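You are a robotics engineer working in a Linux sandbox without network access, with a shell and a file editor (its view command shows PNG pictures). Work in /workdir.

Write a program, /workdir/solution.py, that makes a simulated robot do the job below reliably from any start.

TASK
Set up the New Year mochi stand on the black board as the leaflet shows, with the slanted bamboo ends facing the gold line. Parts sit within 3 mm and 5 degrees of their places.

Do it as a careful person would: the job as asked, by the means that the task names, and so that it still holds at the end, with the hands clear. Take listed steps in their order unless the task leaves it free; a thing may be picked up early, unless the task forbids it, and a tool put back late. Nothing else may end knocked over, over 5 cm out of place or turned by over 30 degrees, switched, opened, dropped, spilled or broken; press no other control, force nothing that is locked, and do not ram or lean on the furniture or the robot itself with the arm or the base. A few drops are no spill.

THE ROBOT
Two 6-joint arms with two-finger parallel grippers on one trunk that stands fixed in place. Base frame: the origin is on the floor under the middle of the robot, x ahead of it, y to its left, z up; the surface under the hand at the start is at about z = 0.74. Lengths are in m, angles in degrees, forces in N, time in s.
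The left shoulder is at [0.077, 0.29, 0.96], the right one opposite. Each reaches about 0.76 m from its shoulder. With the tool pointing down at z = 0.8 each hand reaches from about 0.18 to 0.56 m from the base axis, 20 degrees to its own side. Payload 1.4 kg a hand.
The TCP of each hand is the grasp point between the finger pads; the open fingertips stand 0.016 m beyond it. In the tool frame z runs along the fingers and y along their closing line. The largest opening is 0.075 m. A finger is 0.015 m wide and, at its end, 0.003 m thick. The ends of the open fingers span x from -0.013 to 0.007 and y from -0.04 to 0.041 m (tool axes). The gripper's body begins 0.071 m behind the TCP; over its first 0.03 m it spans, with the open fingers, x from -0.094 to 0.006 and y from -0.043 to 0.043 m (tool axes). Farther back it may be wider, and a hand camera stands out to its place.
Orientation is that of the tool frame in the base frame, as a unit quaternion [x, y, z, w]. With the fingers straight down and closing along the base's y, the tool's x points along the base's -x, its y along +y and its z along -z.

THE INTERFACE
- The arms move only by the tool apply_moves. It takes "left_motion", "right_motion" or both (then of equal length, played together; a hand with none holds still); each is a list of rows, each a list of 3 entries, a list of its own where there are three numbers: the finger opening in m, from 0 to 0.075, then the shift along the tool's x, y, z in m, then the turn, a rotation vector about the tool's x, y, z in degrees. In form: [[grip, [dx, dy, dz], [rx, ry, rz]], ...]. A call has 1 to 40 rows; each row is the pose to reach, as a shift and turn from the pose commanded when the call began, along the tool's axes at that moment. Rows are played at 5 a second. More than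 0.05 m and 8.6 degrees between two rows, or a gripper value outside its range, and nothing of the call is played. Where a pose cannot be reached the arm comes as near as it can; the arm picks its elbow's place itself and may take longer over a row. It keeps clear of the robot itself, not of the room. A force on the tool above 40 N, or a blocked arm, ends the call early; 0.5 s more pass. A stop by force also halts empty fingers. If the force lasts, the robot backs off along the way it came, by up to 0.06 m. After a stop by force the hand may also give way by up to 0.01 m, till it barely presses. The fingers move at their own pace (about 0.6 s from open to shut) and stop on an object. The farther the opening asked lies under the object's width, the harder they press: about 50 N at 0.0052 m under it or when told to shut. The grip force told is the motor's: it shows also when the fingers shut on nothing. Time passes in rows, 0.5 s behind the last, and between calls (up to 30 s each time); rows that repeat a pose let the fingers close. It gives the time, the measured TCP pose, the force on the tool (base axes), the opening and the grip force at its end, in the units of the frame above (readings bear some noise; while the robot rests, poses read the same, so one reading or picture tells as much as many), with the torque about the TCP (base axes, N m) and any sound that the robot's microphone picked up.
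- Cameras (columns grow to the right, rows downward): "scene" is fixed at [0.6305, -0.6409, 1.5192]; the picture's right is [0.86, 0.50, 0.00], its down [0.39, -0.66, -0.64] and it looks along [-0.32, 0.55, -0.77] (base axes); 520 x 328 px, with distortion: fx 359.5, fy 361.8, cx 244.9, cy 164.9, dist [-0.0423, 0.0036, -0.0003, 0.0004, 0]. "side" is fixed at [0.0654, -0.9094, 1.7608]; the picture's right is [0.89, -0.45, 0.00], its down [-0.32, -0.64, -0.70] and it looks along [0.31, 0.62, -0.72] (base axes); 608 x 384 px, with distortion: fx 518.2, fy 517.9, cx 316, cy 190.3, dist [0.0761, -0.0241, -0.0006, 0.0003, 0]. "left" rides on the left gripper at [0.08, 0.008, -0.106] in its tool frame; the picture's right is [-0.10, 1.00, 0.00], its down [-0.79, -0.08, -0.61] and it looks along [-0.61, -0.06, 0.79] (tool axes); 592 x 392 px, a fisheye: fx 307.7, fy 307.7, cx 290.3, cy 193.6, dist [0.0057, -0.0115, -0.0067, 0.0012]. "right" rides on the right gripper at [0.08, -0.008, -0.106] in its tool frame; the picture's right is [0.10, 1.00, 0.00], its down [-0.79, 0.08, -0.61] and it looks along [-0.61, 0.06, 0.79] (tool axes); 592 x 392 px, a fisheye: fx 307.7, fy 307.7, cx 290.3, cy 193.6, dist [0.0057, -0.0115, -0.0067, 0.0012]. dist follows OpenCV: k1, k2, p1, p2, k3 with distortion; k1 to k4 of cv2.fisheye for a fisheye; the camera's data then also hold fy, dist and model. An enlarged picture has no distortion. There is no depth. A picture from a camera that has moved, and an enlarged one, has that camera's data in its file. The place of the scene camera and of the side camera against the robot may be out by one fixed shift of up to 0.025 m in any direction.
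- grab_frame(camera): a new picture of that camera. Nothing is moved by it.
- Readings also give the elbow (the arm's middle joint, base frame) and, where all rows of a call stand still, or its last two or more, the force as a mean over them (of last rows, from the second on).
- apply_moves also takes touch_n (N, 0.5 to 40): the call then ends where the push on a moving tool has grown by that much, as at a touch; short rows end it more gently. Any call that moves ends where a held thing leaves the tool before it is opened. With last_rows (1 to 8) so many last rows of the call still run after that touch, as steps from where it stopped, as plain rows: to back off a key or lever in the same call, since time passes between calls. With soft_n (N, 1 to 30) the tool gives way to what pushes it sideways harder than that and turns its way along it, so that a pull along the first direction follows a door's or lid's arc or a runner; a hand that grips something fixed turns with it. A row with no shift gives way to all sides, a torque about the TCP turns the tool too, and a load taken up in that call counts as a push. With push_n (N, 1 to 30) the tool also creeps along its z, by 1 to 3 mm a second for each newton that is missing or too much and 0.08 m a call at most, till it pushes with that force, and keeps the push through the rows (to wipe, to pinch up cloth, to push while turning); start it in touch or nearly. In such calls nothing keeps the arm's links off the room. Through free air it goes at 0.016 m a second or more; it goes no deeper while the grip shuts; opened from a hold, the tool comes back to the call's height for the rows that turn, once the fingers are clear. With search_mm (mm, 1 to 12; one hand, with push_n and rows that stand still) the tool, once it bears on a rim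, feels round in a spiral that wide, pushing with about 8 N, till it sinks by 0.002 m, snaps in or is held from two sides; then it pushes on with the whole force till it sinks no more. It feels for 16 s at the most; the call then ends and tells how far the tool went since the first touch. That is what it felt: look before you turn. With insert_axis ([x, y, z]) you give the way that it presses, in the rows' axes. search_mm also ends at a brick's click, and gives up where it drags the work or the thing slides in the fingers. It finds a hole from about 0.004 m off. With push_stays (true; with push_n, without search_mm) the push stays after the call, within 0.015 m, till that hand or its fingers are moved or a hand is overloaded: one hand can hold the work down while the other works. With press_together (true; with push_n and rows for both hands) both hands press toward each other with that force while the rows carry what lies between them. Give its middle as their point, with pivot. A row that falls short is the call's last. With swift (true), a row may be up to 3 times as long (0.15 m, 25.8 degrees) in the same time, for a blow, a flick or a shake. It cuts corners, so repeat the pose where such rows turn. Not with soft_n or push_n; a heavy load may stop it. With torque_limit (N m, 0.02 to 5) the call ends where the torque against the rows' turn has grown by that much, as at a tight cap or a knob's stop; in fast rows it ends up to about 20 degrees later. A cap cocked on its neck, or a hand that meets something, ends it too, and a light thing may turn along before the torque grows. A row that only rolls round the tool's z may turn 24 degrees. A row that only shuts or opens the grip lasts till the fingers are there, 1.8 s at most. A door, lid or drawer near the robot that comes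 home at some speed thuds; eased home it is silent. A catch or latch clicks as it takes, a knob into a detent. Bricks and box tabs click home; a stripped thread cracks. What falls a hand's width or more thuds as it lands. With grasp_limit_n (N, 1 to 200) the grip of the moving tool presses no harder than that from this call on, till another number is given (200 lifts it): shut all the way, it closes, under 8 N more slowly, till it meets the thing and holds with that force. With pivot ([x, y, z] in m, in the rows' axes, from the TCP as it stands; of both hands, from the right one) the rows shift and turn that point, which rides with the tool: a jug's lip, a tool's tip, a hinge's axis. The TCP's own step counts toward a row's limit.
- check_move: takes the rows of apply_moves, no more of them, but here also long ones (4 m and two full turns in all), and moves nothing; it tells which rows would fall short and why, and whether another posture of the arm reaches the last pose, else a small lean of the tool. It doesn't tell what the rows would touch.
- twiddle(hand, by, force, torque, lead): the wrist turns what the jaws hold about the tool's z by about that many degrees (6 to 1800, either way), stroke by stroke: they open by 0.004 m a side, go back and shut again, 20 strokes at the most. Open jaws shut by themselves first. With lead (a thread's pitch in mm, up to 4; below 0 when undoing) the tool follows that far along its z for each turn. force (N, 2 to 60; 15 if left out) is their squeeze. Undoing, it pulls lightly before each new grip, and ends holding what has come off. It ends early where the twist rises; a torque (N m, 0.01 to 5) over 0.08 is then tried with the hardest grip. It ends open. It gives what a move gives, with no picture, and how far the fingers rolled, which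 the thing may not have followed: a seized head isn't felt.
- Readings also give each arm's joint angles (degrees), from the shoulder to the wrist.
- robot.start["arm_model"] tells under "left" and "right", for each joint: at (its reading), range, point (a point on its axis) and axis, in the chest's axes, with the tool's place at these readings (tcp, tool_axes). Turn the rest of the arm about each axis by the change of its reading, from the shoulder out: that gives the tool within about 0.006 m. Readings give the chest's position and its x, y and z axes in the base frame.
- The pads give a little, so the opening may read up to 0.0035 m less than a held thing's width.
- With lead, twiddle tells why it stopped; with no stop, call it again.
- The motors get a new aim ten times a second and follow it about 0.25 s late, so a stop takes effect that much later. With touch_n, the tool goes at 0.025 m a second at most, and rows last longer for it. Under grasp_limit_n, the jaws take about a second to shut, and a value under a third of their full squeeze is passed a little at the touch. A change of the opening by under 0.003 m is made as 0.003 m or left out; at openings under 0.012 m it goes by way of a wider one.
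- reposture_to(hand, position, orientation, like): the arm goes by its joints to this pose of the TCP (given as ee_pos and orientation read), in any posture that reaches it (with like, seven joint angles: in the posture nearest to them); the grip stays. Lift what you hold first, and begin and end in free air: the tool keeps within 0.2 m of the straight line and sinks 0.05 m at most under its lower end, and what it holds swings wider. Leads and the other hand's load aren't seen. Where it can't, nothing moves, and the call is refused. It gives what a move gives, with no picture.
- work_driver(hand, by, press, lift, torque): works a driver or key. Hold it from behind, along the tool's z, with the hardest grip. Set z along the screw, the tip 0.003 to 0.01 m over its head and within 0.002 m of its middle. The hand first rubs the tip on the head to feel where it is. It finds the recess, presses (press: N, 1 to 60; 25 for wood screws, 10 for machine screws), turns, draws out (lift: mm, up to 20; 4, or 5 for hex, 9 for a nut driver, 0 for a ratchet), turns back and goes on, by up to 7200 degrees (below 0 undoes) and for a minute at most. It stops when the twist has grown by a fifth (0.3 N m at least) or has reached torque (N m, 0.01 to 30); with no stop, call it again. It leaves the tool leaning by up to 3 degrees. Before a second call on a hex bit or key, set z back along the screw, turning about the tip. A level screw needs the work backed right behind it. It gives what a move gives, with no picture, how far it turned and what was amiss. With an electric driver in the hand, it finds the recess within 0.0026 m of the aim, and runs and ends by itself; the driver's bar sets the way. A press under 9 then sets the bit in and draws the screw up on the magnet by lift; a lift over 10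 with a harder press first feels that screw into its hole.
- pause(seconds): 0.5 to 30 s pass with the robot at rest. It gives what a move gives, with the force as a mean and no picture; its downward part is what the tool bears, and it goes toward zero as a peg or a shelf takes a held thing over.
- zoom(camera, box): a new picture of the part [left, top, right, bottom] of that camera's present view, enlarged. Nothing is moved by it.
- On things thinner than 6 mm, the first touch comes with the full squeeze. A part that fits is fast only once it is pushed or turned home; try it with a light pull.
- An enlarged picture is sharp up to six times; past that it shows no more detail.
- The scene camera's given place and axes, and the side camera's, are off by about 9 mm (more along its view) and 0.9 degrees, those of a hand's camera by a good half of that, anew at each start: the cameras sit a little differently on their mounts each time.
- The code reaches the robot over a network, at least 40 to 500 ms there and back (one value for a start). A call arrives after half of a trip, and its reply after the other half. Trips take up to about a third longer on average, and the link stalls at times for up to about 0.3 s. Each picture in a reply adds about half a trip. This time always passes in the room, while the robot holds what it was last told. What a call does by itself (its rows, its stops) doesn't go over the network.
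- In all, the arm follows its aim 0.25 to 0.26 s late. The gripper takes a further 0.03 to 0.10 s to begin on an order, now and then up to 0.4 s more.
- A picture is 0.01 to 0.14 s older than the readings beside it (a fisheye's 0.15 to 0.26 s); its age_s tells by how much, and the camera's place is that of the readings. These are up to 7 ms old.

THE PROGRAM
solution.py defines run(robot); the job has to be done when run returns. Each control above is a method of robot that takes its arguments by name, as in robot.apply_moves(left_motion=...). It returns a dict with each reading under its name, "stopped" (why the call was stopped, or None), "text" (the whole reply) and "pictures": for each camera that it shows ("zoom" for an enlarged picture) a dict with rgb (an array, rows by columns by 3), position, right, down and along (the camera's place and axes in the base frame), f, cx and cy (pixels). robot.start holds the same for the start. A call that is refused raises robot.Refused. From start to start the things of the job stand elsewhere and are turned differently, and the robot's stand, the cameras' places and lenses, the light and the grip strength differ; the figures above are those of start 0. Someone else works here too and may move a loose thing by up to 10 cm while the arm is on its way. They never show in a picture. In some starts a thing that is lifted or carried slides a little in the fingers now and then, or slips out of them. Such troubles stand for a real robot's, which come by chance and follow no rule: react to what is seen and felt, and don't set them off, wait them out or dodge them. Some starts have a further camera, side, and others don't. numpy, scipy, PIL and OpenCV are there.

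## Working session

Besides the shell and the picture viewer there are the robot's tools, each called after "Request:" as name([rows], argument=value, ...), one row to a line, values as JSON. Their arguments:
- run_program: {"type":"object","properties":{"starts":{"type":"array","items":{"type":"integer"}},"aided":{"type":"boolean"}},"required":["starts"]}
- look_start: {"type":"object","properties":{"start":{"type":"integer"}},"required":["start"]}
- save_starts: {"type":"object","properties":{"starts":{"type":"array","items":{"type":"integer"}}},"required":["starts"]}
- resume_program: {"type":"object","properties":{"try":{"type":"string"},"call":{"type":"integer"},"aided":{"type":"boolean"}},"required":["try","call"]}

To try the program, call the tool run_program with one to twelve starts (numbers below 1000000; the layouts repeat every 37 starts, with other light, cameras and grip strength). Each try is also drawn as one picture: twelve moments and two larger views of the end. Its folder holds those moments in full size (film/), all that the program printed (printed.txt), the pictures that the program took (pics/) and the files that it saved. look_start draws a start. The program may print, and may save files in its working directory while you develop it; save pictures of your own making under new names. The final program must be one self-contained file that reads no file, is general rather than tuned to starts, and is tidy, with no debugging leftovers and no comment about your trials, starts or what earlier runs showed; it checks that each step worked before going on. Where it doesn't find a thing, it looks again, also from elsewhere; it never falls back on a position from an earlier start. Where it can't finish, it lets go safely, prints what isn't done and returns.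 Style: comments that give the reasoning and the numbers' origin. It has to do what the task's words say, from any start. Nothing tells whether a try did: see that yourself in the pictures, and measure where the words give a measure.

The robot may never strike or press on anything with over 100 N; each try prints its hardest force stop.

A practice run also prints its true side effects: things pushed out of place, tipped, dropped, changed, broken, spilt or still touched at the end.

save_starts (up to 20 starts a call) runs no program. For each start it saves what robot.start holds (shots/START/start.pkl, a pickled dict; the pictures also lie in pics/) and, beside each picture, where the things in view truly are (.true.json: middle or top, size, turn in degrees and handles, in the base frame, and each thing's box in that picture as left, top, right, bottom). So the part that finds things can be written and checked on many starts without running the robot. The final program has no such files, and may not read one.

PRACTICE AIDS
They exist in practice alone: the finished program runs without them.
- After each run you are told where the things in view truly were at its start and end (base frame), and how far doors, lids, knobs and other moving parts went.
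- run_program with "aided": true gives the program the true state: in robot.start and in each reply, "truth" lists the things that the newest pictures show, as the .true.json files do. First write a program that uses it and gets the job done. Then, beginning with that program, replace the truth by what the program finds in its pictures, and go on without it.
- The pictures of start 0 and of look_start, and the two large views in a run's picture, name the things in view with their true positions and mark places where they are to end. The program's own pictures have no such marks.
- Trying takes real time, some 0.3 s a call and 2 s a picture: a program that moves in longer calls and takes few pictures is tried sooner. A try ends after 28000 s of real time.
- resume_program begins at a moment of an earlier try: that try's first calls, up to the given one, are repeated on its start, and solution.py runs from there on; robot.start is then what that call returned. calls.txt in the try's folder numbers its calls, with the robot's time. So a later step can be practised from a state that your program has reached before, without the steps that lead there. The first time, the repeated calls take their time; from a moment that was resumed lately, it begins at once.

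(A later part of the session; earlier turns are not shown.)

```bash
cd /workdir; grep -n "PLAN fan" -A45 runs/033_start11/log.txt | sed -n 1,130p | cut -c1-170
```

```text
108:PLAN fan @142 t280 right cost 2.9 70/43  > 70/33 goal [-27.0, -188.0, 18.0] handover
109-  measure fan @145 t287 q0.98 n264 [-2.7 0.2 2.8 | -0.4 -0.3 -0.6] est-truth 0.8 -1.1 z0.4 yaw 0.7 lean 0.5/1
110-  approach @146 t293 [-0.0 2.1 1.2 | -0.1 -0.1 0.2]
111-  measure fan @148 t293 q0.81 n241 [1.2 1.2 0.9 | 0.1 -0.1 -0.1] est-truth 1.9 -0.1 z1.4 yaw 0.6 lean 0.6/1
112-  grip @149 t296 0.0 -> 9.1 mm 47.6 N
113-  watch @152 t309 left face 0.64
114-  measure fan @154 t309 q0.96 n271 [0.9 -2.0 0.2 | 0.5 -0.7 -0.4] est-truth -0.3 -1.4 z1.3 yaw 0.4 lean 1.0/1
115-  measure fan @157 t313 q0.69 n226 [-0.1 1.0 -0.1 | -0.1 0.0 -0.2] est-truth -0.4 -0.4 z1.2 yaw 0.2 lean 1.0/1
116-  approach @158 t319 [-0.1 0.2 -0.4 | 0.1 -0.2 -0.1]
117-  measure fan @160 t319 q0.75 n267 [0.4 -0.9 -1.4 | 0.3 0.2 0.1] est-truth 1.0 -0.9 z0.1 yaw 0.2 lean 0.8/1
118-  grip @161 t322 0.0 -> 2.1 mm 56.0 N
119-  grip @163 t325 24.0 -> 24.1 mm 0.0 N
120:PLAN fan @164 t329 left cost 0.4 65/70 held > 65/23 goal [66.0, 0.0, -16.0] 
121-  watch @167 t350 right face 0.90
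122-  board True q0.00 n0 seen [0.0 0.0 0.0 | 0.0 0.0 0.0] drift [0.5 0.4 0.2 | 0.0 -0.0 0.0]
123-  board True q0.93 n50 seen [0.1 0.1 0.2 | 0.0 0.0 -0.0] drift [-0.2 -0.2 0.6 | -0.1 0.0 0.0]
124-  measure fan @171 t350 q0.86 n355 [-1.2 -0.5 1.4 | -0.4 0.5 -0.4] est-truth -0.2 1.2 z1.3 yaw -0.2 lean 0.5/0
125-  board True q0.00 n0 seen [0.0 0.0 0.0 | 0.0 0.0 0.0] drift [0.2 0.6 0.2 | 0.1 -0.0 0.0]
126-  board True q0.86 n55 seen [0.0 -0.0 0.1 | 0.0 -0.0 -0.0] drift [-0.2 -0.1 0.4 | -0.1 0.1 0.1]
127-  measure fan @176 t355 q0.88 n340 [-0.0 -0.3 0.0 | -0.0 -0.0 -0.2] est-truth 0.3 0.2 z1.2 yaw -0.8 lean 0.3/0
128-  approach @177 t360 [-0.7 -1.6 -4.5 | -0.1 0.4 0.1]
129-  nudge [0.8 1.7 -4.5 | 0.8 0.2 0.5]
130-  nudge [-1.7 1.0 -4.1 | 0.7 1.5 1.4]
131-  nudge [-1.6 0.8 -3.9 | 0.7 1.7 1.6]
132-  nudge [-0.7 -0.3 -3.1 | 0.5 2.0 2.1]
133-  stir @183 t374 [3.3 -2.2 5.1 | -1.2 -1.4 -0.4]
134-  board True q0.98 n46 seen [0.0 0.0 0.0 | 0.0 -0.0 0.0] drift [0.0 0.5 -0.1 | 0.1 -0.0 0.0]
135-  board True q0.85 n63 seen [0.1 -0.0 0.1 | 0.0 0.0 -0.1] drift [-0.4 -0.0 0.1 | -0.1 0.1 0.2]
136-  measure fan @187 t374 q0.94 n322 [-0.3 0.6 -0.2 | -0.0 0.1 -0.1] est-truth 0.2 0.3 z2.1 yaw -0.6 lean 1.8/2
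137-  board True q0.00 n0 seen [0.0 0.0 0.0 | 0.0 0.0 0.0] drift [-0.0 0.4 0.2 | 0.1 0.0 0.1]
138-  board True q0.90 n66 seen [-0.0 -0.0 0.1 | 0.0 -0.0 -0.1] drift [-0.4 0.1 0.1 | -0.1 0.2 0.3]
139-  measure fan @192 t379 q0.89 n336 [0.2 -0.2 0.4 | 0.1 -0.1 -0.1] est-truth 0.3 0.7 z2.2 yaw -1.3 lean 1.1/1
140-  approach @193 t384 [0.5 -1.3 -1.6 | 0.1 -0.0 0.0]
141-  nudge [-0.0 3.4 -4.4 | 0.7 0.7 0.9]
142-  nudge [0.6 0.8 -2.7 | 0.1 0.0 0.1]
143-  nudge [1.6 -0.4 -2.1 | -0.3 -0.5 -0.4]
144-  nudge [-0.9 -1.1 -1.7 | -0.5 0.2 -0.2]
145-  board True q0.99 n85 seen [-0.1 0.0 0.0 | 0.1 -0.1 0.1] drift [0.1 -0.1 0.2 | -0.0 -0.1 -0.0]
146-  board True q0.84 n71 seen [0.1 -0.1 0.2 | -0.0 0.0 -0.0] drift [-0.6 0.4 0.2 | -0.1 0.1 0.3]
147-  measure fan @203 t396 q0.91 n294 [-0.0 -0.2 -0.3 | -0.2 -0.0 0.3] est-truth -0.2 0.2 z0.9 yaw -0.7 lean 0.3/0
148-  SEATED [-0.0 -0.1 0.1 | -0.2 -0.1 0.3]
149-  grip @205 t401 17.0 -> 17.2 mm 0.0 N
150-  board True q0.00 n0 seen [0.0 0.0 0.0 | 0.0 0.0 0.0] drift [0.1 0.3 0.2 | 0.1 0.0 0.1]
151-  board True q0.91 n75 seen [-0.0 0.1 0.0 | -0.0 0.0 0.0] drift [-0.4 0.3 0.2 | -0.0 0.1 0.2]
152-  measure fan @210 t404 q0.76 n469 [0.2 0.6 0.0 | -0.1 2.1 1.5] est-truth 0.1 0.7 z0.8 yaw 0.5 lean 2.1/2
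153-  MISPLACED fan 0.99
154-NOTE steady
155-  board True q0.00 n0 seen [0.0 0.0 0.0 | 0.0 0.0 0.0] drift [0.8 0.2 0.7 | -0.1 -0.0 0.1]
156-  measure fan @214 t414 q0.70 n257 [-0.1 -0.8 -0.1 | 0.2 0.0 0.1] est-truth 0.1 -0.3 z0.7 yaw 0.6 lean 2.2/2
157-  approach @215 t420 [-0.3 0.0 -1.0 | 0.2 0.2 0.0]
158-  board True q0.99 n75 seen [-0.1 0.0 0.0 | 0.0 -0.0 0.0] drift [0.2 -0.0 0.2 | 0.0 -0.0 0.0]
159-  measure fan @217 t420 q0.80 n302 [-0.0 -0.3 0.1 | 0.1 -0.1 -0.1] est-truth -0.0 -0.7 z0.8 yaw 0.5 lean 2.1/2
160-  watch @218 t427 right face 0.92
161-  grip @219 t428 10.0 -> 10.1 mm 0.1 N
162-  board True q0.99 n74 seen [-0.1 0.0 -0.0 | 0.1 -0.0 0.0] drift [0.0 -0.0 -0.1 | 0.1 0.0 0.1]
163-  board True q0.95 n175 seen [0.1 0.1 0.0 | -0.0 0.0 -0.0] drift [-0.3 -0.2 0.0 | 0.0 -0.0 0.0]
164-  measure fan @224 t431 q0.94 n267 [0.1 0.3 -0.0 | -0.5 -0.7 -0.1] est-truth 0.1 0.2 z0.8 yaw 0.3 lean 1.4/2
165-  board True q0.99 n78 seen [-0.1 0.1 -0.0 | 0.1 -0.0 0.0] drift [-0.0 -0.2 -0.1 | 0.1 -0.0 0.1]
--
173:PLAN fan @236 t445 left cost 0.7 65/26  > 65/24 goal [66.0, 0.0, -16.0] 
174-  board True q0.00 n0 seen [0.0 0.0 0.0 | 0.0 0.0 0.0] drift [0.7 0.2 0.5 | -0.1 -0.1 0.1]
175-  measure fan @240 t455 q0.71 n255 [-0.3 -0.6 -0.2 | 0.1 0.2 0.1] est-truth 0.6 -0.4 z0.7 yaw 0.2 lean 0.3/0
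176-  approach @241 t461 [1.1 0.6 -0.8 | 0.1 0.0 0.2]
177-  board True q0.99 n66 seen [-0.1 0.0 0.0 | 0.1 -0.0 0.0] drift [-0.3 0.1 0.0 | 0.0 0.0 0.0]
178-  measure fan @243 t461 q0.77 n302 [0.2 -0.3 0.2 | 0.1 -0.1 -0.1] est-truth 0.6 -0.8 z0.8 yaw 0.1 lean 0.3/0
179-  grip @244 t464 0.0 -> 2.0 mm 56.0 N
180-  watch @247 t474 right face 0.90
181-  board True q0.00 n0 seen [0.0 0.0 0.0 | 0.0 0.0 0.0] drift [1.1 -0.6 0.5 | 0.0 -0.0 -0.3]
182-  board True q0.92 n50 seen [-0.2 0.4 -0.1 | -0.0 0.1 0.0] drift [1.9 -2.8 0.5 | -0.0 0.1 -0.4]
183-  measure fan @251 t474 q0.82 n292 [-1.3 1.2 -0.1 | -0.2 0.6 -1.3] est-truth 0.2 1.6 z1.2 yaw -0.7 lean 0.2/0
184-  board True q0.00 n0 seen [0.0 0.0 0.0 | 0.0 0.0 0.0] drift [0.9 -0.7 0.3 | -0.0 -0.0 -0.4]
185-  board True q0.92 n55 seen [-0.1 0.2 -0.1 | -0.0 0.1 -0.0] drift [1.4 -1.7 0.3 | -0.0 0.1 -0.4]
186-  measure fan @256 t480 q0.86 n283 [-0.1 -0.2 0.1 | -0.0 0.0 -0.1] est-truth -0.5 1.1 z1.5 yaw -1.0 lean 0.5/1
187-  approach @257 t486 [-0.7 -0.6 -1.3 | -0.1 0.5 0.0]
188-  nudge [-0.0 -1.2 -1.4 | -0.0 -0.5 -0.6]
189-  nudge [0.7 1.8 -4.6 | 0.7 -0.3 0.0]
190-  nudge [0.3 -0.2 -3.0 | 0.3 1.0 1.3]
191-  stir @262 t498 [1.4 1.7 3.4 | -0.7 -0.1 0.2]
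192-  board True q0.99 n50 seen [-0.1 -0.0 0.0 | 0.0 -0.1 0.0] drift [0.6 -0.7 0.2 | -0.0 0.0 -0.4]
193-  board True q0.92 n66 seen [-0.1 0.1 0.1 | -0.0 0.0 0.0] drift [0.8 -1.2 0.2 | -0.0 0.1 -0.4]
194-  measure fan @266 t498 q0.91 n262 [-0.6 -0.1 -0.3 | -0.1 0.3 0.0] est-truth 0.4 1.9 z1.2 yaw -0.8 lean 0.8/1
195-  board True q0.97 n17 seen [0.1 -0.1 -0.1 | -0.0 -0.0 -0.0] drift [0.4 -0.3 0.0 | 0.0 0.1 -0.4]
196-  board True q0.93 n70 seen [0.0 0.1 0.1 | -0.1 0.0 0.0] drift [0.5 -0.7 0.1 | -0.0 0.1 -0.3]
197-  measure fan @271 t503 q0.88 n278 [0.4 -0.3 0.6 | 0.1 -0.1 -0.1] est-truth 0.3 1.5 z2.5 yaw -0.8 lean 1.0/1
198-  board True q0.00 n0 seen [0.0 0.0 0.0 | 0.0 0.0 0.0] drift [0.3 -0.6 0.1 | -0.1 0.0 -0.4]
199-  board True q0.94 n74 seen [0.0 0.1 0.1 | -0.0 0.0 0.0] drift [0.7 -0.6 0.1 | -0.0 0.0 -0.4]
200-  measure fan @276 t507 q0.89 n288 [0.1 -0.2 -0.4 | -0.1 -0.0 -0.0] est-truth 0.2 1.2 z0.9 yaw -0.9 lean 0.4/0
201-  approach @277 t513 [-0.1 -1.5 0.3 | -0.3 -0.1 -0.1]
202-  nudge [-1.1 1.1 -3.1 | 0.5 0.9 1.0]
203-  nudge [-2.3 1.2 -7.2 | 0.7 1.3 1.1]
204-  nudge [-1.1 0.6 -5.7 | 0.6 1.3 1.2]
205-  nudge [-0.8 0.1 -1.0 | 0.4 1.2 1.4]
206-  stir @283 t527 [1.5 0.1 4.0 | -0.8 -0.0 0.2]
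207-  board True q0.98 n47 seen [0.0 0.0 0.0 | 0.0 -0.0 0.0] drift [0.7 -0.3 0.1 | 0.0 0.0 -0.4]
208-  board True q0.89 n83 seen [0.0 0.0 0.1 | -0.0 0.0 -0.0] drift [0.5 -0.4 0.4 | 0.0 0.1 -0.3]
209-  measure fan @287 t527 q0.89 n261 [-0.5 0.4 -0.2 | 0.0 0.2 -0.2] est-truth 0.1 1.8 z1.0 yaw -1.1 lean 0.7/0
210-  board True q0.96 n14 seen [0.1 0.0 0.0 | -0.0 -0.0 0.0] drift [0.2 -0.4 0.2 | -0.0 0.0 -0.4]
211-  board True q0.90 n86 seen [-0.0 -0.0 0.1 | -0.0 -0.0 -0.0] drift [0.4 -0.1 0.5 | 0.0 0.1 -0.2]
212-  measure fan @292 t531 q0.86 n277 [0.3 -0.0 0.4 | 0.1 -0.1 -0.0] est-truth -0.3 1.6 z2.0 yaw -1.1 lean 1.3/1
213-  board True q0.00 n0 seen [0.0 0.0 0.0 | 0.0 0.0 0.0] drift [0.4 -0.4 -0.0 | -0.0 -0.0 -0.3]
214-  board True q0.93 n87 seen [-0.0 0.0 0.1 | -0.0 0.0 -0.0] drift [0.3 -0.1 0.4 | 0.0 0.1 -0.2]
215-  measure fan @297 t535 q0.88 n284 [0.0 -0.3 0.0 | 0.0 -0.0 0.1] est-truth 0.1 1.0 z1.8 yaw -1.8 lean 0.1/0
216-  approach @298 t541 [0.3 -0.8 -0.0 | -0.3 -0.5 -0.2]
217-  nudge [-0.6 2.1 -6.2 | 0.5 0.7 0.9]
218-  nudge [-2.8 1.6 -5.7 | 0.4 2.3 2.1]
--
241:PLAN fan @330 t589 left cost 0.3 63/27 held > 64/26 goal [66.0, 0.0, -16.0] 
242-  watch @333 t602 right face 0.90
243-  board True q0.00 n0 seen [0.0 0.0 0.0 | 0.0 0.0 0.0] drift [0.5 -0.4 -0.0 | -0.1 -0.0 -0.2]
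244-  board True q0.93 n53 seen [-0.1 0.3 -0.0 | -0.0 0.1 0.0] drift [0.9 -0.8 0.0 | 0.0 -0.0 -0.2]
245-  measure fan @337 t602 q0.91 n291 [0.2 0.0 0.3 | 0.1 -0.1 -0.1] est-truth -0.4 2.2 z1.2 yaw -1.3 lean 0.1/0
246-  board True q0.00 n0 seen [0.0 0.0 0.0 | 0.0 0.0 0.0] drift [0.5 -0.4 0.1 | -0.0 -0.0 -0.3]
247-  board True q0.91 n57 seen [-0.1 0.2 -0.0 | -0.0 0.1 -0.0] drift [0.7 -0.5 -0.2 | 0.0 -0.1 -0.3]
248-  measure fan @342 t606 q0.90 n284 [-0.0 -0.2 -0.1 | 0.0 0.0 -0.0] est-truth -0.2 1.7 z2.3 yaw -0.9 lean 0.5/1
249-  approach @343 t612 [-1.8 -0.5 -2.2 | 0.2 0.7 0.1]
250-  nudge [0.4 -0.8 -1.0 | 0.0 -0.7 -0.6]
251-  nudge [-2.4 -0.5 -2.3 | -0.0 0.2 -0.2]
252-  nudge [0.4 -0.3 -5.2 | 0.0 -0.8 -0.8]
253-  nudge [0.2 -0.5 -5.2 | -0.1 -0.8 -0.9]
254-  board True q0.99 n78 seen [-0.2 0.1 -0.1 | 0.1 -0.1 0.1] drift [0.4 -0.4 0.0 | 0.0 -0.0 -0.3]
255-  board True q0.90 n67 seen [0.1 0.0 0.1 | -0.0 0.0 0.0] drift [0.6 -0.3 -0.2 | 0.0 -0.0 -0.3]
256-  measure fan @353 t624 q0.93 n238 [-0.2 -0.6 0.0 | -0.5 0.1 0.3] est-truth -0.4 0.7 z1.2 yaw -1.2 lean 0.8/0
257-  SEATED [0.1 -0.5 0.4 | -0.7 0.3 0.8]
258-  grip @355 t629 17.0 -> 17.0 mm 0.1 N
259-  board True q0.00 n0 seen [0.0 0.0 0.0 | 0.0 0.0 0.0] drift [0.6 0.1 0.3 | -0.0 0.0 -0.1]
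260-  board True q0.96 n71 seen [0.0 0.1 0.0 | -0.0 0.1 0.0] drift [0.6 -0.1 0.0 | 0.1 -0.1 -0.3]
261-  measure fan @360 t632 q0.79 n473 [0.4 0.3 0.2 | -0.1 -2.3 -0.5] est-truth 0.2 1.6 z1.0 yaw 0.5 lean 2.3/2
262-  MISPLACED fan 1.06
263-NOTE steady
264-  board True q0.96 n16 seen [0.1 -0.0 0.0 | -0.0 -0.0 0.0] drift [0.2 -0.2 0.1 | -0.0 0.0 -0.2]
```

```bash
cd /workdir; awk '/PLAN posy/{c++} c>=2' runs/033_start17/log.txt | cut -c1-170 | head -120
```

```text
PLAN posy @347 t599 right cost 0.6 40/48  > 40/68 goal [0.0, -98.0, -6.0] 
  measure posy @351 t612 q0.82 n548 [0.2 0.7 1.4 | 0.1 -0.3 -1.2] est-truth 0.1 1.3 z1.3 yaw -0.8 lean 0.3/0
  approach @352 t619 [-3.2 -0.6 -2.5 | -0.4 0.5 0.2]
  measure posy @354 t619 q0.74 n450 [-0.4 -0.2 -0.5 | 0.3 -0.0 0.1] est-truth -0.3 0.8 z0.8 yaw -0.7 lean 0.5/0
  nudge [-0.5 -0.1 -1.0 | 0.6 0.1 -0.0]
  grip @356 t623 0.0 -> 35.0 mm 20.9 N
  board True q0.91 n271 seen [0.0 -0.1 0.0 | -0.0 0.1 -0.0] drift [0.2 -0.9 -0.0 | 0.1 0.1 -0.2]
  measure posy @360 t629 q0.65 n362 [-0.6 -0.1 0.1 | 0.1 -0.3 -0.3] est-truth -0.3 0.3 z1.2 yaw -0.3 lean 0.7/1
  board True q0.94 n272 seen [0.0 -0.2 0.0 | -0.0 0.1 -0.0] drift [-0.3 0.2 -0.2 | -0.0 -0.0 -0.0]
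  measure posy @363 t632 q0.64 n362 [-0.0 0.0 -0.0 | -0.0 -0.0 -0.3] est-truth -0.4 0.2 z0.5 yaw -1.3 lean 0.6/1
  approach @364 t636 [-0.4 -1.7 -0.7 | -0.2 0.2 -0.1]
  nudge [-0.3 -0.9 0.2 | 0.0 -0.1 0.1]
  nudge [-0.0 -0.1 0.2 | 0.5 0.2 -0.6]
  stir @368 t648 [0.4 1.8 11.8 | 1.1 -0.5 0.2]
  board True q0.88 n260 seen [0.1 -0.0 -0.1 | -0.0 0.0 -0.0] drift [0.3 -0.7 -0.1 | 0.0 -0.0 -0.2]
  measure posy @370 t648 q0.48 n448 NONE
  board True q0.89 n257 seen [0.1 -0.1 -0.0 | -0.0 0.0 -0.0] drift [-0.3 -0.3 -0.3 | -0.0 0.0 -0.1]
  measure posy @373 t651 q0.47 n453 NONE
  board True q0.86 n291 seen [0.1 -0.2 -0.0 | -0.0 0.1 -0.1] drift [-0.5 0.4 0.1 | -0.0 -0.1 0.1]
  measure posy @376 t654 q0.43 n456 NONE
  approach @377 t658 [-0.5 1.7 0.0 | 0.0 -0.1 0.1]
  nudge [0.2 1.2 -0.7 | 0.1 -0.3 -0.4]
  nudge [0.5 1.4 -0.6 | 0.3 -0.2 -1.3]
  nudge [0.8 1.5 -0.5 | 0.0 -0.5 -0.6]
  nudge [1.2 1.7 -0.4 | -0.5 -1.0 0.2]
  stir @383 t672 [0.9 1.4 12.1 | 1.1 -0.3 0.1]
  board True q0.88 n257 seen [0.1 -0.1 -0.1 | -0.0 0.0 -0.0] drift [0.1 -0.2 -0.2 | 0.0 -0.0 -0.1]
  measure posy @385 t672 q0.49 n448 NONE
  board True q0.88 n265 seen [0.1 -0.1 -0.0 | -0.0 0.0 -0.0] drift [-0.2 -0.3 -0.2 | -0.0 0.0 -0.1]
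  measure posy @388 t675 q0.48 n455 NONE
  board True q0.84 n292 seen [0.1 -0.1 -0.1 | -0.0 0.0 -0.0] drift [-0.2 0.4 0.1 | 0.0 -0.1 0.0]
  measure posy @391 t678 q0.47 n457 NONE
  approach @392 t683 [1.7 -0.3 3.4 | 0.7 0.0 -0.2]
  nudge [0.9 0.6 -4.0 | 0.9 0.4 -0.4]
  nudge [1.1 0.8 -4.0 | 0.9 0.4 -0.4]
  nudge [1.4 0.5 -4.0 | 0.9 0.2 -0.1]
  nudge [1.5 0.5 -4.0 | 0.9 0.2 -0.2]
  stir @398 t697 [1.3 1.3 11.7 | 1.2 -0.5 0.1]
  board True q0.89 n256 seen [0.1 -0.0 -0.1 | -0.0 0.0 -0.0] drift [0.0 -0.2 -0.0 | 0.1 -0.0 -0.1]
  measure posy @400 t697 q0.46 n449 NONE
  board True q0.88 n264 seen [0.1 -0.1 -0.0 | -0.0 0.0 -0.1] drift [-0.2 -0.2 -0.1 | 0.0 0.0 -0.1]
  measure posy @403 t700 q0.47 n456 NONE
  board True q0.86 n292 seen [0.0 -0.1 0.0 | -0.0 0.0 -0.0] drift [-0.1 0.2 -0.0 | -0.0 -0.1 0.0]
  measure posy @406 t703 q0.44 n457 NONE
  approach @407 t707 [0.5 0.3 0.2 | 0.2 -0.1 -0.2]
  stir @409 t715 [1.4 1.2 11.6 | 1.3 -0.6 0.1]
  board True q0.89 n256 seen [0.2 -0.0 -0.1 | -0.0 0.0 -0.0] drift [-0.0 -0.2 -0.2 | 0.0 0.0 -0.1]
  measure posy @411 t715 q0.48 n446 NONE
TROUBLE @412 t718 the posy won't go into its place
PLAN posy @413 t721 right cost 0.5 39/71 held > 40/68 goal [0.0, -98.0, -6.0] 
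  board True q0.89 n267 seen [0.1 -0.1 -0.1 | -0.1 0.0 -0.0] drift [-0.5 0.4 -0.3 | -0.0 -0.0 0.0]
  measure posy @416 t723 q0.49 n457 NONE
  watch @417 t730 left face 0.40
  board True q0.90 n264 seen [0.0 -0.1 -0.0 | -0.0 0.1 -0.0] drift [-0.7 0.7 -0.0 | -0.0 0.0 -0.0]
  board True q0.96 n117 seen [-0.0 0.2 0.2 | 0.0 -0.1 -0.0] drift [0.2 0.2 -0.4 | 0.0 0.1 -0.0]
  measure posy @421 t730 q0.42 n580 NONE
TROUBLE @421 t730 the posy or its place doesn't show as it should
PLAN posy @423 t736 right cost 1.7 39/70 held > 40/50 goal [-36.0, -339.0, -22.0] 
  measure posy @427 t746 q0.47 n456 NONE
  watch @428 t756 left face 0.48
  measure posy @432 t756 q0.43 n640 NONE
  measure posy @437 t760 q0.53 n641 [-3.3 -2.2 -11.4 | -2.4 1.8 0.3] est-truth -1.9 -0.8 z1.5 yaw -14.6 lean 2.9/2
  measure posy @442 t763 q0.48 n638 NONE
  approach @443 t769 [0.5 1.1 0.7 | 0.1 -0.3 0.0]
  nudge [-1.8 -0.6 -0.6 | -0.5 0.3 -0.0]
  SEATED [-1.8 -0.6 2.4 | -0.5 0.3 -0.0]
  grip @446 t773 50.0 -> 50.6 mm 0.1 N
  measure posy @451 t776 q0.39 n1049 NONE
  watch @452 t780 right face 0.47
  measure posy @454 t780 q0.83 n546 [-0.2 0.5 0.8 | -0.2 0.0 14.2] est-truth -0.3 -0.7 z0.8 yaw -0.9 lean 0.2/0
PLAN posy @454 t780 right cost 0.5 39/51  > 40/63 goal [0.0, -98.0, -6.0] 
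  measure posy @458 t792 q0.84 n546 [0.4 -0.6 0.2 | -0.0 -0.2 0.7] est-truth -0.0 -1.3 z1.0 yaw -0.2 lean 0.3/0
  approach @459 t800 [-1.5 -0.3 -1.5 | -0.1 0.5 -0.2]
  measure posy @461 t800 q0.77 n443 [-0.6 0.2 -0.2 | 0.3 -0.1 -0.1] est-truth -0.7 -1.3 z0.8 yaw -0.3 lean 0.3/0
  grip @462 t803 0.0 -> 35.0 mm 21.3 N
  board True q0.96 n354 seen [0.0 -0.1 -0.0 | -0.0 0.0 -0.0] drift [-0.2 0.1 0.0 | 0.0 -0.0 -0.0]
  measure posy @466 t808 q0.62 n349 [-0.1 0.8 -0.3 | 0.5 -0.2 0.1] est-truth -0.5 -0.8 z1.4 yaw -0.4 lean 0.6/1
  board True q0.95 n351 seen [0.0 -0.1 0.0 | -0.0 0.0 -0.0] drift [-0.3 0.2 0.1 | 0.0 0.1 -0.0]
  measure posy @469 t811 q0.61 n349 [0.3 0.2 -0.1 | -0.2 -0.1 0.1] est-truth -0.4 -0.1 z0.5 yaw 0.1 lean 0.7/1
  approach @470 t815 [-2.0 -0.2 -1.4 | -0.2 0.3 -0.0]
  nudge [-0.8 -0.0 -0.5 | -0.2 -0.3 0.3]
  nudge [-0.4 -0.4 -0.9 | -0.4 -0.7 0.8]
  board True q0.97 n312 seen [0.0 0.0 -0.1 | -0.0 -0.0 -0.0] drift [0.0 -0.1 -0.1 | 0.0 0.1 -0.1]
  measure posy @475 t821 q0.65 n345 [-0.2 -0.0 0.0 | 0.1 0.1 0.0] est-truth -0.1 -0.7 z0.4 yaw -0.1 lean 0.4/0
  SEATED [1.0 -0.3 -0.3 | 0.4 -0.2 -0.1]
  grip @477 t825 50.0 -> 49.7 mm 0.1 N
  board True q0.98 n242 seen [-0.0 -0.1 0.2 | 0.0 0.0 -0.0] drift [-0.5 -0.0 0.1 | 0.0 0.1 -0.1]
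  measure posy @480 t829 q0.89 n539 [0.6 -0.3 0.1 | 0.2 -0.1 -0.1] est-truth -0.5 -0.5 z0.8 yaw -0.1 lean 0.2/0
  MISPLACED posy 0.24
INSPECT @480 t829
  board True q0.95 n219 seen [0.0 0.3 0.1 | -0.0 -0.0 -0.0] drift [-0.2 -0.0 -0.1 | 0.0 0.1 0.0]
  board True q0.97 n167 seen [0.0 -0.1 0.1 | 0.0 -0.1 -0.0] drift [-0.4 -0.4 -0.1 | -0.0 0.1 -0.0]
  measure pedestal @487 t848 q0.75 n189 [-0.6 1.1 0.7 | 0.5 0.8 0.3] est-truth 0.2 0.9 z0.7 yaw 0.2 lean 0.8/0
  MISPLACED pedestal 0.34
  measure dish @489 t848 q0.92 n549 [0.1 0.4 0.5 | 0.1 0.1 0.1] est-truth -0.3 0.6 z0.7 yaw 0.3 lean 0.1/0
  MISPLACED dish 0.31
  measure large mochi @491 t848 q0.93 n106 [0.9 0.7 0.3 | -0.1 0.1 -0.0] est-truth -0.2 1.2 z0.6 yaw 0.0 lean 0.1/0
  MISPLACED large mochi 0.47
  measure small mochi @493 t848 q0.95 n97 [1.0 1.2 -0.0 | 0.4 0.2 -0.0] est-truth 0.1 1.0 z0.7 yaw 0.0 lean 0.3/0
  MISPLACED small mochi 0.50
  measure orange @495 t848 q0.69 n239 [0.4 0.5 1.0 | 0.6 -0.2 0.3] est-truth 0.6 0.8 z0.3 yaw 0.6 lean 0.5/0
  MISPLACED orange 0.22
  measure fan @497 t848 q0.92 n406 [0.1 0.1 0.5 | 0.0 -0.3 -1.1] est-truth 0.9 0.6 z1.2 yaw 0.0 lean 1.5/2
  MISPLACED fan 0.69
  measure posy @499 t848 q0.79 n731 [0.5 0.6 0.3 | -0.1 0.1 0.5] est-truth 0.1 0.8 z1.2 yaw 0.2 lean 0.0/0
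  MISPLACED posy 0.47
  measure posy @501 t848 q0.84 n761 [1.0 0.0 0.3 | -0.9 0.5 -0.1] est-truth 1.0 0.3 z1.1 yaw -0.2 lean 0.8/0
  MISPLACED posy 0.68
END @503 t867 cpu 78
```

```bash
cd /workdir; cat src/50_shapes.py
```

```text
# ---------------------------------------------------------------- the things and the hand
# Sizes are in mm, measured in close pictures from several sides. A part's origin is the middle of
# its foot, and its axes are the board's once it stands in its place: x away from the gold line.

def square(half, z):
    return rectangle((-half, half), (-half, half), z)


def circle(radius, z, x=0, y=0):
    return ellipse([x, y, z], [radius, 0, 0], [0, radius, 0])


def quarters(points):
    return [np.array(points, float) @ turn(2, k * np.pi / 2).T for k in range(4)]


def octagon(half, corner, z):
    return np.vstack(quarters([(half, -corner, z), (half, corner, z)]))


def stroke(a, b, outward, kind, step=2):
    return edge_points(MM * np.array([a]), MM * np.array([b]), unit(np.array([outward], float)), kind, step * MM)


def board_shape():
    """The origin is the middle of the red block, on the board's top face."""
    slab = cuboid((-70, 82), (-130, 130), (-22, 0))
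    block = Solid(MM * np.vstack([square(22.2, 0), square(22.2, 8.6), square(21, 10)]))
    gold = [figure(circle(r, 0.5, y=y), WARM, 3, hollow=r < 22) for y in (-98, 98) for r in (24.1, 19.9)]
    gold += [figure(rectangle((-64.1, -59.7), (-122.2, 122.2), 0.5), WARM, 4)]
    gold += [figure(rectangle((62, 70.2), y, 0.5), WARM) for y in ((7.6, 20.1), (-20.1, -7.6))]
    return Shape([slab, block], gold, [(block, RED), (slab, COOL)], 3)


def pedestal_shape():
    section = (28, 0), (28, 48), (24.4, 48), (23.05, 47.2), (23.05, 0)
    walls = [Solid(MM * wall) for wall in quarters([(x, s * x, z) for s in (1, -1) for x, z in section])]
    marks = [figure(square(28, 48), LIGHT), figure(square(23.05, 47.2), LIGHT, hollow=True)]
    marks += [figure(dot, RED, 1.5) for dot in quarters(ellipse([28.2, 0, 24], [0, 9.1, 0], [0, 0, 9.1]))]
    marks += [stroke(a, b, a * [1, 1, 0], ANY) for a, b in quarters([(28, 28, 2), (28, 28, 46)])]
    return Shape(walls, marks)


def dish_shape():
    outer, inner = octagon(52, 36.4, 26), octagon(48.7, 33.95, 26)
    walls = [Solid(MM * np.array([(x, y, z) for x, y, _ in (outer[i - 1], outer[i], inner[i - 1], inner[i])
                                  for z in (8.2, 26)])) for i in range(8)]
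    floor = Solid(MM * np.vstack([octagon(52, 36.4, 8.2), octagon(52, 36.4, 11.9)]))
    marks = [figure(outer, LIGHT, 3), figure(inner, LIGHT, 3, hollow=True), figure(octagon(52, 36.4, 8.2), ANY, 3)]
    marks += [figure(np.vstack(quarters([(r, 0, 12.4)])), RED, 3, hollow=r < 40) for r in (47.4, 39)]
    return Shape(walls + [floor, cuboid((-22, 22), (-22, 22), (0, 8.2))], marks)


def mochi_shape(radius, height):
    """Two quarter ellipses that meet at 0.45 of the height, between a flat foot and a flat top."""
    arc = np.linspace(0, np.pi / 2, 7)
    profile = [(0.89 + 0.11 * np.cos(a), 0.45 - 0.375 * np.sin(a)) for a in arc[::2]]
    profile += [(0.52 + 0.48 * np.cos(a), 0.45 + 0.567 * np.sin(a)) for a in arc[1:]]
    body = lathe(np.array(profile) * (radius, height), sides=40)
    return Shape([body], outlines=[(body, PALE)], step=1.5)


def squashed(shape, direction, ratio):
    """A mochi in the grip: it narrows along the closing line and keeps its other sizes."""
    body = Solid(shape.corners @ (np.eye(3) - (1 - ratio) * np.outer(direction, direction)))
    return Shape([body], outlines=[(body, PALE)], step=1.5)


def orange_shape():
    body = lathe([(9.7, 0), (15.4, 9.9), (15.55, 15.75), (12.6, 22.65), (8.4, 24.5)], sides=40)
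    leaf = Solid(MM * np.array([(s * half, -along, z) for along, half in ((0, 0), (5, 4.05), (11.1, 3.6), (15.1, 0))
                                for s in (1, -1) for z in (25.8, 26.4)]))
    return Shape([body, leaf], outlines=[(body, WARM), (leaf, GREEN)], step=1)


def posy_shape():
    pot = lathe([(18, 0), (18, 29.4), (17.3, 30.1)], sides=32)
    stalks, marks = [], [figure(circle(16.9, 30.3), GREEN)]
    for z, way in itertools.product((13.5, 22.5), (1, -1)):  # the two cords round the pot
        marks.append(figure(circle(18.3, z + way), DARK))
        marks[-1][:, 6:9] = way * UP
    for middle in (6.9, 0, 92.3), (-4.16, 6.62, 74.3), (-4.16, -6.62, 62.3):
        def cut(r, middle=np.array(middle)):
            return ellipse(middle, [r, 0, 1.486 * r], [0, r, 0], 24)
        stalks.append(Solid(MM * np.vstack([cut(6.1), cut(6.1) * [1, 1, 0] + [0, 0, 30.1]])))
        marks += [figure(cut(r) + [0, 0, 0.2], LIGHT, 1.5, hollow=r < 5) for r in (6, 3.76)]
    return Shape([pot] + stalks, marks, [(stalk, GREEN) for stalk in stalks] + [(pot, ANY)])


FAN_HUB = np.array([0, 0, 108.3])


def fan_shape():
    """The leaf has ten ribs, red and gold by turns, with the two middle ones red."""
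    angles = np.linspace(-65, 65, 11) * DEG
    rim = FAN_HUB + 52 * np.c_[0 * angles, np.sin(angles), np.cos(angles)]
    leaf = Solid(MM * np.vstack([np.vstack([rim, FAN_HUB]) + [x, 0, 0] for x in (1.5, -1.5)]))
    stem = cuboid((-2, 2), (-5, 5), (0, 116))
    marks = [stroke(0.7 * FAN_HUB + 0.3 * rim[i] + [x, 0, 0], rim[i] + [x, 0, 0],
                    way * np.array([0, np.cos(angles[i]), -np.sin(angles[i])]), RED, 3)
             for x in (1.6, -1.6) for i, way in zip((1, 2, 3, 4, 6, 7, 8, 9), itertools.cycle((1, -1)))]
    return Shape([leaf, stem], marks, [(leaf, WARM), (stem, RED)])


IN_HOLDER, HOLDER_DEPTH = standing(0, 0, 7 * MM), 27 * MM  # the fan's pose in its stone holder, and how deep that is


def holder_shape():
    stone = cuboid((-28, 28), (-33, 33), (0, 34))
    return Shape([stone], outlines=[(stone, COOL)])


def leaflet_shape():
    tent = Solid(MM * np.array([(x, y, z) for y in (-210, 210) for x, z in ((-96.5, 0), (96.5, 0), (0, 265))]))
    face = [(-95.8, -210, 2), (-95.8, 210, 2), (0, 210, 265), (0, -210, 265)]
    return Shape([tent], [figure(np.array(face) - [0.5, 0, 0], PALE, 6)])


# The hand, in the tool frame. The fingers are given shut; the first lies on the side of +y.
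FINGER_SECTIONS = (16, -6.4, 2.7), (-11.3, -25, 7.5), (-38, -46, 18.7), (-57, -94, 26), (-72, -94, 26)  # z, back, thickness
FINGERS = [[Solid(MM * np.array([(x, side * y, z) for z, back, thick in sections for x in (7, back) for y in (0, thick)]))
            for sections in (FINGER_SECTIONS[:2], FINGER_SECTIONS[1:3], FINGER_SECTIONS[2:])] for side in (1, -1)]
TIP_CORNERS = MM * np.array([(7, 0, 16), (-6.4, 0, 16)])
PALM = [cuboid((-94, 13), (-44, 44), (-100, -70)), lathe([(32, -200), (32, -100)], (-44, 0), 8)]
CAMERA = [cuboid((-10, 102), (-24, 24), (-150, -103))]


def fingers_shape():
    """The outline of the open fingers, as their own camera sees it."""
    path = np.array([(-41.3, 37.5, -35), (-6.4, 37.5, 15.9), (7, 37.5, 15.5), (7, 40.2, 15.5), (7, 45, -11.3), (7, 54.9, -35)])
    outward = np.array([(-1, 0, 1), (0, 0, 1), (0, 0, 1), (0, 3, 1), (0, 3, 1)])
    marks = [stroke(path[i] * mirror, path[i + 1] * mirror, outward[i] * mirror, DARK, step)
             for mirror in ((1, 1, 1), (1, -1, 1)) for i, step in enumerate((2, 0.8, 0.4, 1.5, 1.5))]
    return Shape(PALM, marks)


def hand_points():
    """Points on the hand for clearance: the place with shut fingers, the side to which it moves as they open, and
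    the room it needs, which grows away from the fingertips, as the error of the hand's direction does."""
    groups = [(solid.surface(step), side) for finger, side in zip(FINGERS, (1, -1))
              for solid, step in zip(finger, (6 * MM, 12 * MM, 24 * MM))]
    groups += [(solid.surface(16 * MM), 0) for solid in PALM + CAMERA]
    points = np.vstack([group for group, _ in groups])
    sides = np.concatenate([np.full(len(group), side) for group, side in groups])
    return points, np.outer(sides, (0, 1, 0)), 0.06 * np.linalg.norm(points - (0, 0, 0.012), axis=1)


HAND_POINTS, HAND_SIDES, HAND_ROOM = hand_points()


# ---------------------------------------------------------------- the parts and how to hold them

GAP = 7 * MM  # between each open finger and the part


def opening_for(width):
    return np.minimum(width + 2 * GAP, OPEN)


def pinch(point, heading, tilt, depth, floor=0):
    """The tool's pose for a grip at a point of a part (mm), that deep between the pads. The fingers close
    level, across the heading, and lean that far along it (degrees); their tips stay above the floor."""
    R = turn(2, heading * DEG) @ turn(1, -tilt * DEG) @ FINGERS_DOWN
    T = pose(R, MM * (np.array(point) - R @ (-0.3 * depth, 0, 16 - depth)))
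    return shifted(T, max(0, floor * MM - apply(T, TIP_CORNERS)[:, 2].min()) * UP)


def round_grips(width, height, depth, floor, headings, tilts=range(-20, 51, 10)):
    return [(pinch((0, 0, height), heading, tilt, depth, floor), width) for heading in headings for tilt in tilts]


def pedestal_wall_grips():
    """By one wall, the hand reaches farther and needs less room."""
    return [(pinch(turn(2, wall * DEG) @ (25.5, 4 * way, 44), wall + 90 * way, tilt, 5), 5)
            for wall in range(0, 360, 90) for way in (1, -1) for tilt in (15, 45, 52)]


def dish_grips():
    """The dish is too wide for the hand, so it is held by its wall; the walls at the corners lie farther out."""
    return [(pinch(turn(2, wall * DEG) @ (60.5 if wall % 90 else 50.35, 0, 20), wall + way, tilt, 5, 15), 3.5)
            for wall in range(0, 360, 45) for way in (90, -90) for tilt in range(-20, 51, 10)]


def fan_grips():
    """By the faces of the leaf, from above or from either side; by a corner of it, which leaves room for
    the other hand; or by the stem's edges, which reaches farther."""
    grips = []
    for way, tilt in itertools.product((1, -1), range(-95, 96, 5)):
        for radius, spoke, depth in [(30, np.clip(tilt, -45, 45), 12)] + [(39, 51 * np.sign(tilt), 10)] * (abs(tilt) >= 35):
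            grips.append((pinch(FAN_HUB + turn(0, way * spoke * DEG) @ (0, 0, radius), 90 * way, tilt, depth), 3))
    return grips + [(pinch((0, 0, z), heading, tilt, 6), 10) for heading in (0, 180) for z, tilt in ((72, 60), (72, 70), (80, 75))]


def flat_fan_grips():
    """By the edges of a stem that lies on the table. It is 4 mm thick, so the fingertips aim 1 mm into the table."""
    tools = [pinch((0, 0, z), 180 * (tilt < 0), tilt, 0) for z in (60, 80) for tilt in (70, 88, 110, -70, -88)]
    return [(shifted(T, (3 * MM - apply(T, TIP_CORNERS)[:, 0].max(), 0, 0)), 10) for T in tools]


class Thing:
    def __init__(self, name, shape, patch=None):
        self.name, self.shape, self.patch, self.pose = name, shape, patch, None
        self.box = np.array(list(itertools.product(*zip(shape.corners.min(0), shape.corners.max(0)))))
        points = np.vstack([solid.surface(8 * MM) for solid in shape.solids])
        self.points = points[np.unique(np.floor(points / (8 * MM)), axis=0, return_index=True)[1]]


class Part(Thing):
    """A part of the stand. Places: its foot on the board (mm). Turns: how many headings look the same.
    Sink: how deep it goes into or over what carries it (mm). Squeeze: the grip's limit (N).
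    Leans: how it can lie after a fall (degrees); the spare grips are for that."""

    def __init__(self, name, shape, patch, places, turns, sink, squeeze, grips, leans=(), spare=()):
        super().__init__(name, shape, patch)
        self.turns, self.sink, self.squeeze, self.free_shape = turns, sink * MM, squeeze, shape
        self.places = np.array([standing(*MM * np.array(place), k * 2 * np.pi / turns)
                                for place in places for k in range(turns)])
        tools, widths = map(np.array, zip(*grips, *spare))
        hands = apply(tools, HAND_POINTS + HAND_SIDES * opening_for(MM * widths)[:, None, None] / 2)
        clear = distances(hands, HAND_ROOM, [(np.eye(4), shape.solids)])[:, 1] > 0
        clear &= PALM[0].distance(apply(inv(tools), shape.corners)).min(1) > 8 * MM
        self.grips, self.widths = tools[clear], MM * widths[clear]
        # What speaks against each grip, for each arm; it grows when a move with that grip fails.
        self.doubts = np.array([[0.0] * len(grips) + [2.0] * len(spare)] * 2)[:, clear]
        self.middle = self.box.mean(0) * UP
        self.leans, self.soft = leans, "mochi" in name
        self.done, self.lost = False, False
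        self.tries, self.miss = 0, np.inf  # how often it was put in its place, and its last misplacement there

    def doubt(self, arm, grip):
        apart = offset(self.grips, grip) / ([15 * MM] * 3 + [25 * DEG] * 3)
        self.doubts[int(arm.side == "right")] += np.exp(-np.sum(apart ** 2, 1))

    def alike(self, T, other):
        """Of the poses that look like T, the one whose heading is nearest to another pose's."""
        turned = yaw_of(inv(T) @ other)
        return T @ standing(0, 0, 0, turned - (0 if self.turns > 4 else wrap(turned, 2 * np.pi / self.turns)))

    def resting(self, R):
        """The poses in which the part, turned by a stack of rotations, rests on the level 0, its patch over the origin."""
        lowest = (R[..., 2, :] @ self.shape.corners.T).min(-1)
        return pose(R, -R[..., 2] * (1, 1, 0) * self.patch.height * MM - lowest[..., None] * UP)

    def rests(self, lean):
        """The ways to rest with this lean, 30 degrees apart: rolled so that it lies lowest, and in any heading."""
        rolls = self.resting(turn(1, lean * DEG) @ turn(2, np.arange(0, 360 // self.turns, 30) * DEG))
        rolls = rolls[rolls[:, 2, 3] < rolls[:, 2, 3].min() + 1.5 * MM]
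        return (pose(turn(2, np.arange(0, 360 if lean else 1, 30) * DEG))[:, None] @ rolls).reshape(-1, 4, 4)

    def tumbled(self, T):
        """All the ways to rest with the middle where it is at T."""
        rests = np.vstack([self.rests(lean) for lean in (0, *self.leans)])
        return shifted(rests, ((T - rests) @ pose(p=self.middle))[:, :3, 3])


def parts_in_order():
    """The parts in the leaflet's order. Soft food keeps a dent from 7 N on, and the grip passes a low limit a little."""
    return [Part("pedestal", pedestal_shape(), Patch(IS_DARK, 30, (900, 7000)), [(0, 0, 0)], 4, 10, 25,
                 round_grips(56, 28, 14, 10, range(0, 360, 90), range(-20, 31, 10)),  # leaning farther, the camera loses its rim
                 [90], round_grips(56, 24, 10, 0, range(0, 360, 90), (40, 50, 60, 88, 110, -70)) + pedestal_wall_grips()),
            Part("dish", dish_shape(), Patch(IS_WHITE, 13, (700, 4000)), [(0, 0, 40.5)], 4, 8, 50, dish_grips()),
            Part("large mochi", mochi_shape(29, 23), Patch(IS_WHITE, 12, (900, 3500)), [(0, 0, 52.5)], 20, 0, 2.5,
                 round_grips(57, 10, 7, 3.5, range(0, 360, 18))),
            Part("small mochi", mochi_shape(22, 19), Patch(IS_WHITE, 10, (500, 2200)), [(0, 0, 75.8)], 20, 0, 2.5,
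                 round_grips(43, 8, 6, 3, range(0, 360, 18))),
            Part("orange", orange_shape(), Patch(IS_ORANGE, 11, (200, 1500)), [(0, 0, 93.6)], 1, 0, 3,
                 round_grips(30, 13, 7, 4, range(18, 378, 36)),
                 [60, 90, 113], round_grips(30, 13, 7, 4, range(0, 360, 30), (65, 88, 125, -70, -100))),
            Part("fan", fan_shape(), Patch(IS_RED, 122, (700, 5500)), [(66, 0, -16.2)], 1, 17, 50,
                 fan_grips(), [90], flat_fan_grips()),
            *(Part("posy", posy_shape(), Patch(IS_GREEN, 52, (300, 2500)), [(0, 98, -6.3), (0, -98, -6.3)], 1, 7, 25,
                   round_grips(36, 19, 8, 10, range(0, 360, 15), range(10, 61, 10)),
                   [90], round_grips(36, 19, 8, 10, range(0, 360, 20), (88, 110, -70))) for _ in range(2))]
```

```bash
cd /workdir; cat exp/x7.py; cat tmp/f9.py; cat tmp/f8.py; cat tmp/sumr.py
```

```text
def _work(job):
    sc=job.scene; job.survey(); sc.due=lambda:sc.fan; fan=sc.fan
    def attempt(f):
        try: f()
        except job.troubles as t:
            with contextlib.suppress(*job.troubles): job.recover(t)
    def cycle():
        held=sc.hand_with(fan)
        if fan.lost and fan.pose is not None and not held: job.find_again(fan)
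        if fan.pose is None: return
        job.deliver(fan,sc.plan(fan,True) if held else job.take(fan,True),True)
    def spoil(way):
        _log('NOTE spoil'); move=sc.steadying(); arm=move.arm; job.park(arm.other)
        if job.close_in(fan,move,True):
            T=arm.tool(); U=sc.board.pose@fan.places[0]@move.grip
            arm.line(shifted(U,(way*0.0135,0,0)),0.01); arm.line(shifted(U,(way*0.005,0,0)),0.01); job.back_off(arm,fan)
        job.watch(arm.other,fan); job.check(fan,job.arms)
    for i in range(4):
        attempt(cycle)
        if fan.pose is None: break
        if sc.in_slot():
            if abs(fan.pose[2,0])<1.2*DEG: attempt(lambda:spoil((-1)**i))
            attempt(job.steady_fan)
    return ['experiment']
Job.work=_work
_wrap(Arm,'line',after=lambda r,s,T,v:v==0.005 and _log('  step',_at(),_v6(offset(s.tool(),T))))
_wrap(Job,'note',after=lambda r,s,p,T:p is s.scene.fan and s.scene.in_slot() and _log('  LEAN %.1f %.1f'%(-T[2,0]/DEG,T[2,1]/DEG),[(t['tilt'],np.round((np.array(t['centre'])[:2]-_L['B'][:2,3])/MM-(66,0)).tolist()) for t in _L['r'].truth or [] if t['name']=='paper fan' and 'B' in _L]))
import re,sys,glob,numpy as np
from scipy.spatial.transform import Rotation as Ro
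for d in sorted(sum([glob.glob('runs/%s_*'%r) for r in sys.argv[1:]],[])):
    txt=open(d+'/calls_text.txt').read().split('--- ')[1:]
    L=open(d+'/log.txt').read().split('\n'); on=False
    for i,l in enumerate(L):
        if l.startswith('PLAN'): on='fan' in l and 'handover' not in l; side=l.split()[4] if on else None
        if l.startswith(('NOTE','INSPECT')): on=False
        if on and 'SEATED' in l:
            n=int(re.search(r'@(\d+)',[x for x in L[i:] if x.startswith('  grip')][0])[1])
            def g(k,key): return np.array(eval(re.search(side+'_'+key+r': (\[.*\])',txt[k-1])[1]))
            j=n-2
            while 'apply_moves' not in txt[j-1].split('\n')[0]: j-=1
            P=[g(k,'ee_pos') for k in (j,n-1,n)]; F=[g(k,'contact_force') for k in (j,n-1,n)]
            m=[x for x in L[i:] if 'measure fan' in x][0]; o=re.search(r'\| (\S+) (\S+) (\S+)\]',m)
            f=lambda v:'%5.1f %5.1f %5.1f'%tuple(v)
            print(d[5:8],d[-2:],side[0],l[9:].ljust(34),'relax',f((P[1]-P[0])*1e3),'open',f((P[2]-P[1])*1e3),'F',f(F[0]),'>',f(F[1]),'=>',o[1],o[2])
import glob,re,sys
for d in sorted(glob.glob('runs/%s_*'%sys.argv[1])):
    out=[]
    for l in open(d+'/log.txt'):
        if l.startswith('PLAN'): out.append('\n  PUT' if 'fan' in l else '')
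        if l.startswith('NOTE'): out.append('\n     '+l.split()[1])
        if l.startswith('TROUBLE'): out.append('\n  !! '+l.strip())
        if l.startswith('  step'): out.append('>')
        if 'SEATED' in l and len(sys.argv)>2: out.append(l.strip()[7:])
        m=re.match(r'  LEAN (\S+) (\S+) (.*)',l)
        if m:
            t=re.findall(r'-?\d+',re.sub(r'\.0','',m[3]))
            out.append('%s%s%s'%(m[1],'/'+m[2] if abs(float(m[2]))>.6 else '','(%s,%s)'%tuple(t[1:3]) if len(t)==3 else ''))
        if 'MISPLACED fan' in l: out.append('=> '+l.split()[-1])
    print(d[5:],' '.join(out))
# compact summary of a run's logs
import sys,glob,re
for d in sorted(glob.glob(f'/workdir/runs/{sys.argv[1]}_start*'),key=lambda d:int(d.split('start')[1])):
    if len(sys.argv)>2 and d.split('start')[1] not in sys.argv[2:]: continue
    out=[]; last=''
    for l in open(d+'/log.txt'):
        l=l.rstrip()
        if l.startswith('PLAN'):
            m=re.match(r'PLAN (.*) @(\d+) t\d+ (\w)\w+ cost (\S+)',l); out.append('| %s@%s%s%s'%(m.group(1)[:3],m.group(2),m.group(3),'*' if ('-22.0]' in l or 'handover' in l) else ''))
        elif 'measure' in l:
            last=l
            if 'NONE' in l: out.append('NONE')
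        elif 'SEATED False' in l: out.append('unseated')
        elif 'MISPLACED' in l:
            m=re.search(r'est-truth (\S+) (\S+)',last); out.append(l.split()[-1]+('(%s,%s)'%m.groups() if m else ''))
        elif 'board False' in l: out.append('nb')
        elif '!!' in l: out.append('!'+('left' if 'left the tool' in l else l[6:90]))
        elif l.startswith(('TROUBLE','END','NOTE')) or 'Error' in l: out.append('<'+l[:110]+'>')
    print(d.split('start')[1],' '.join(out))
```

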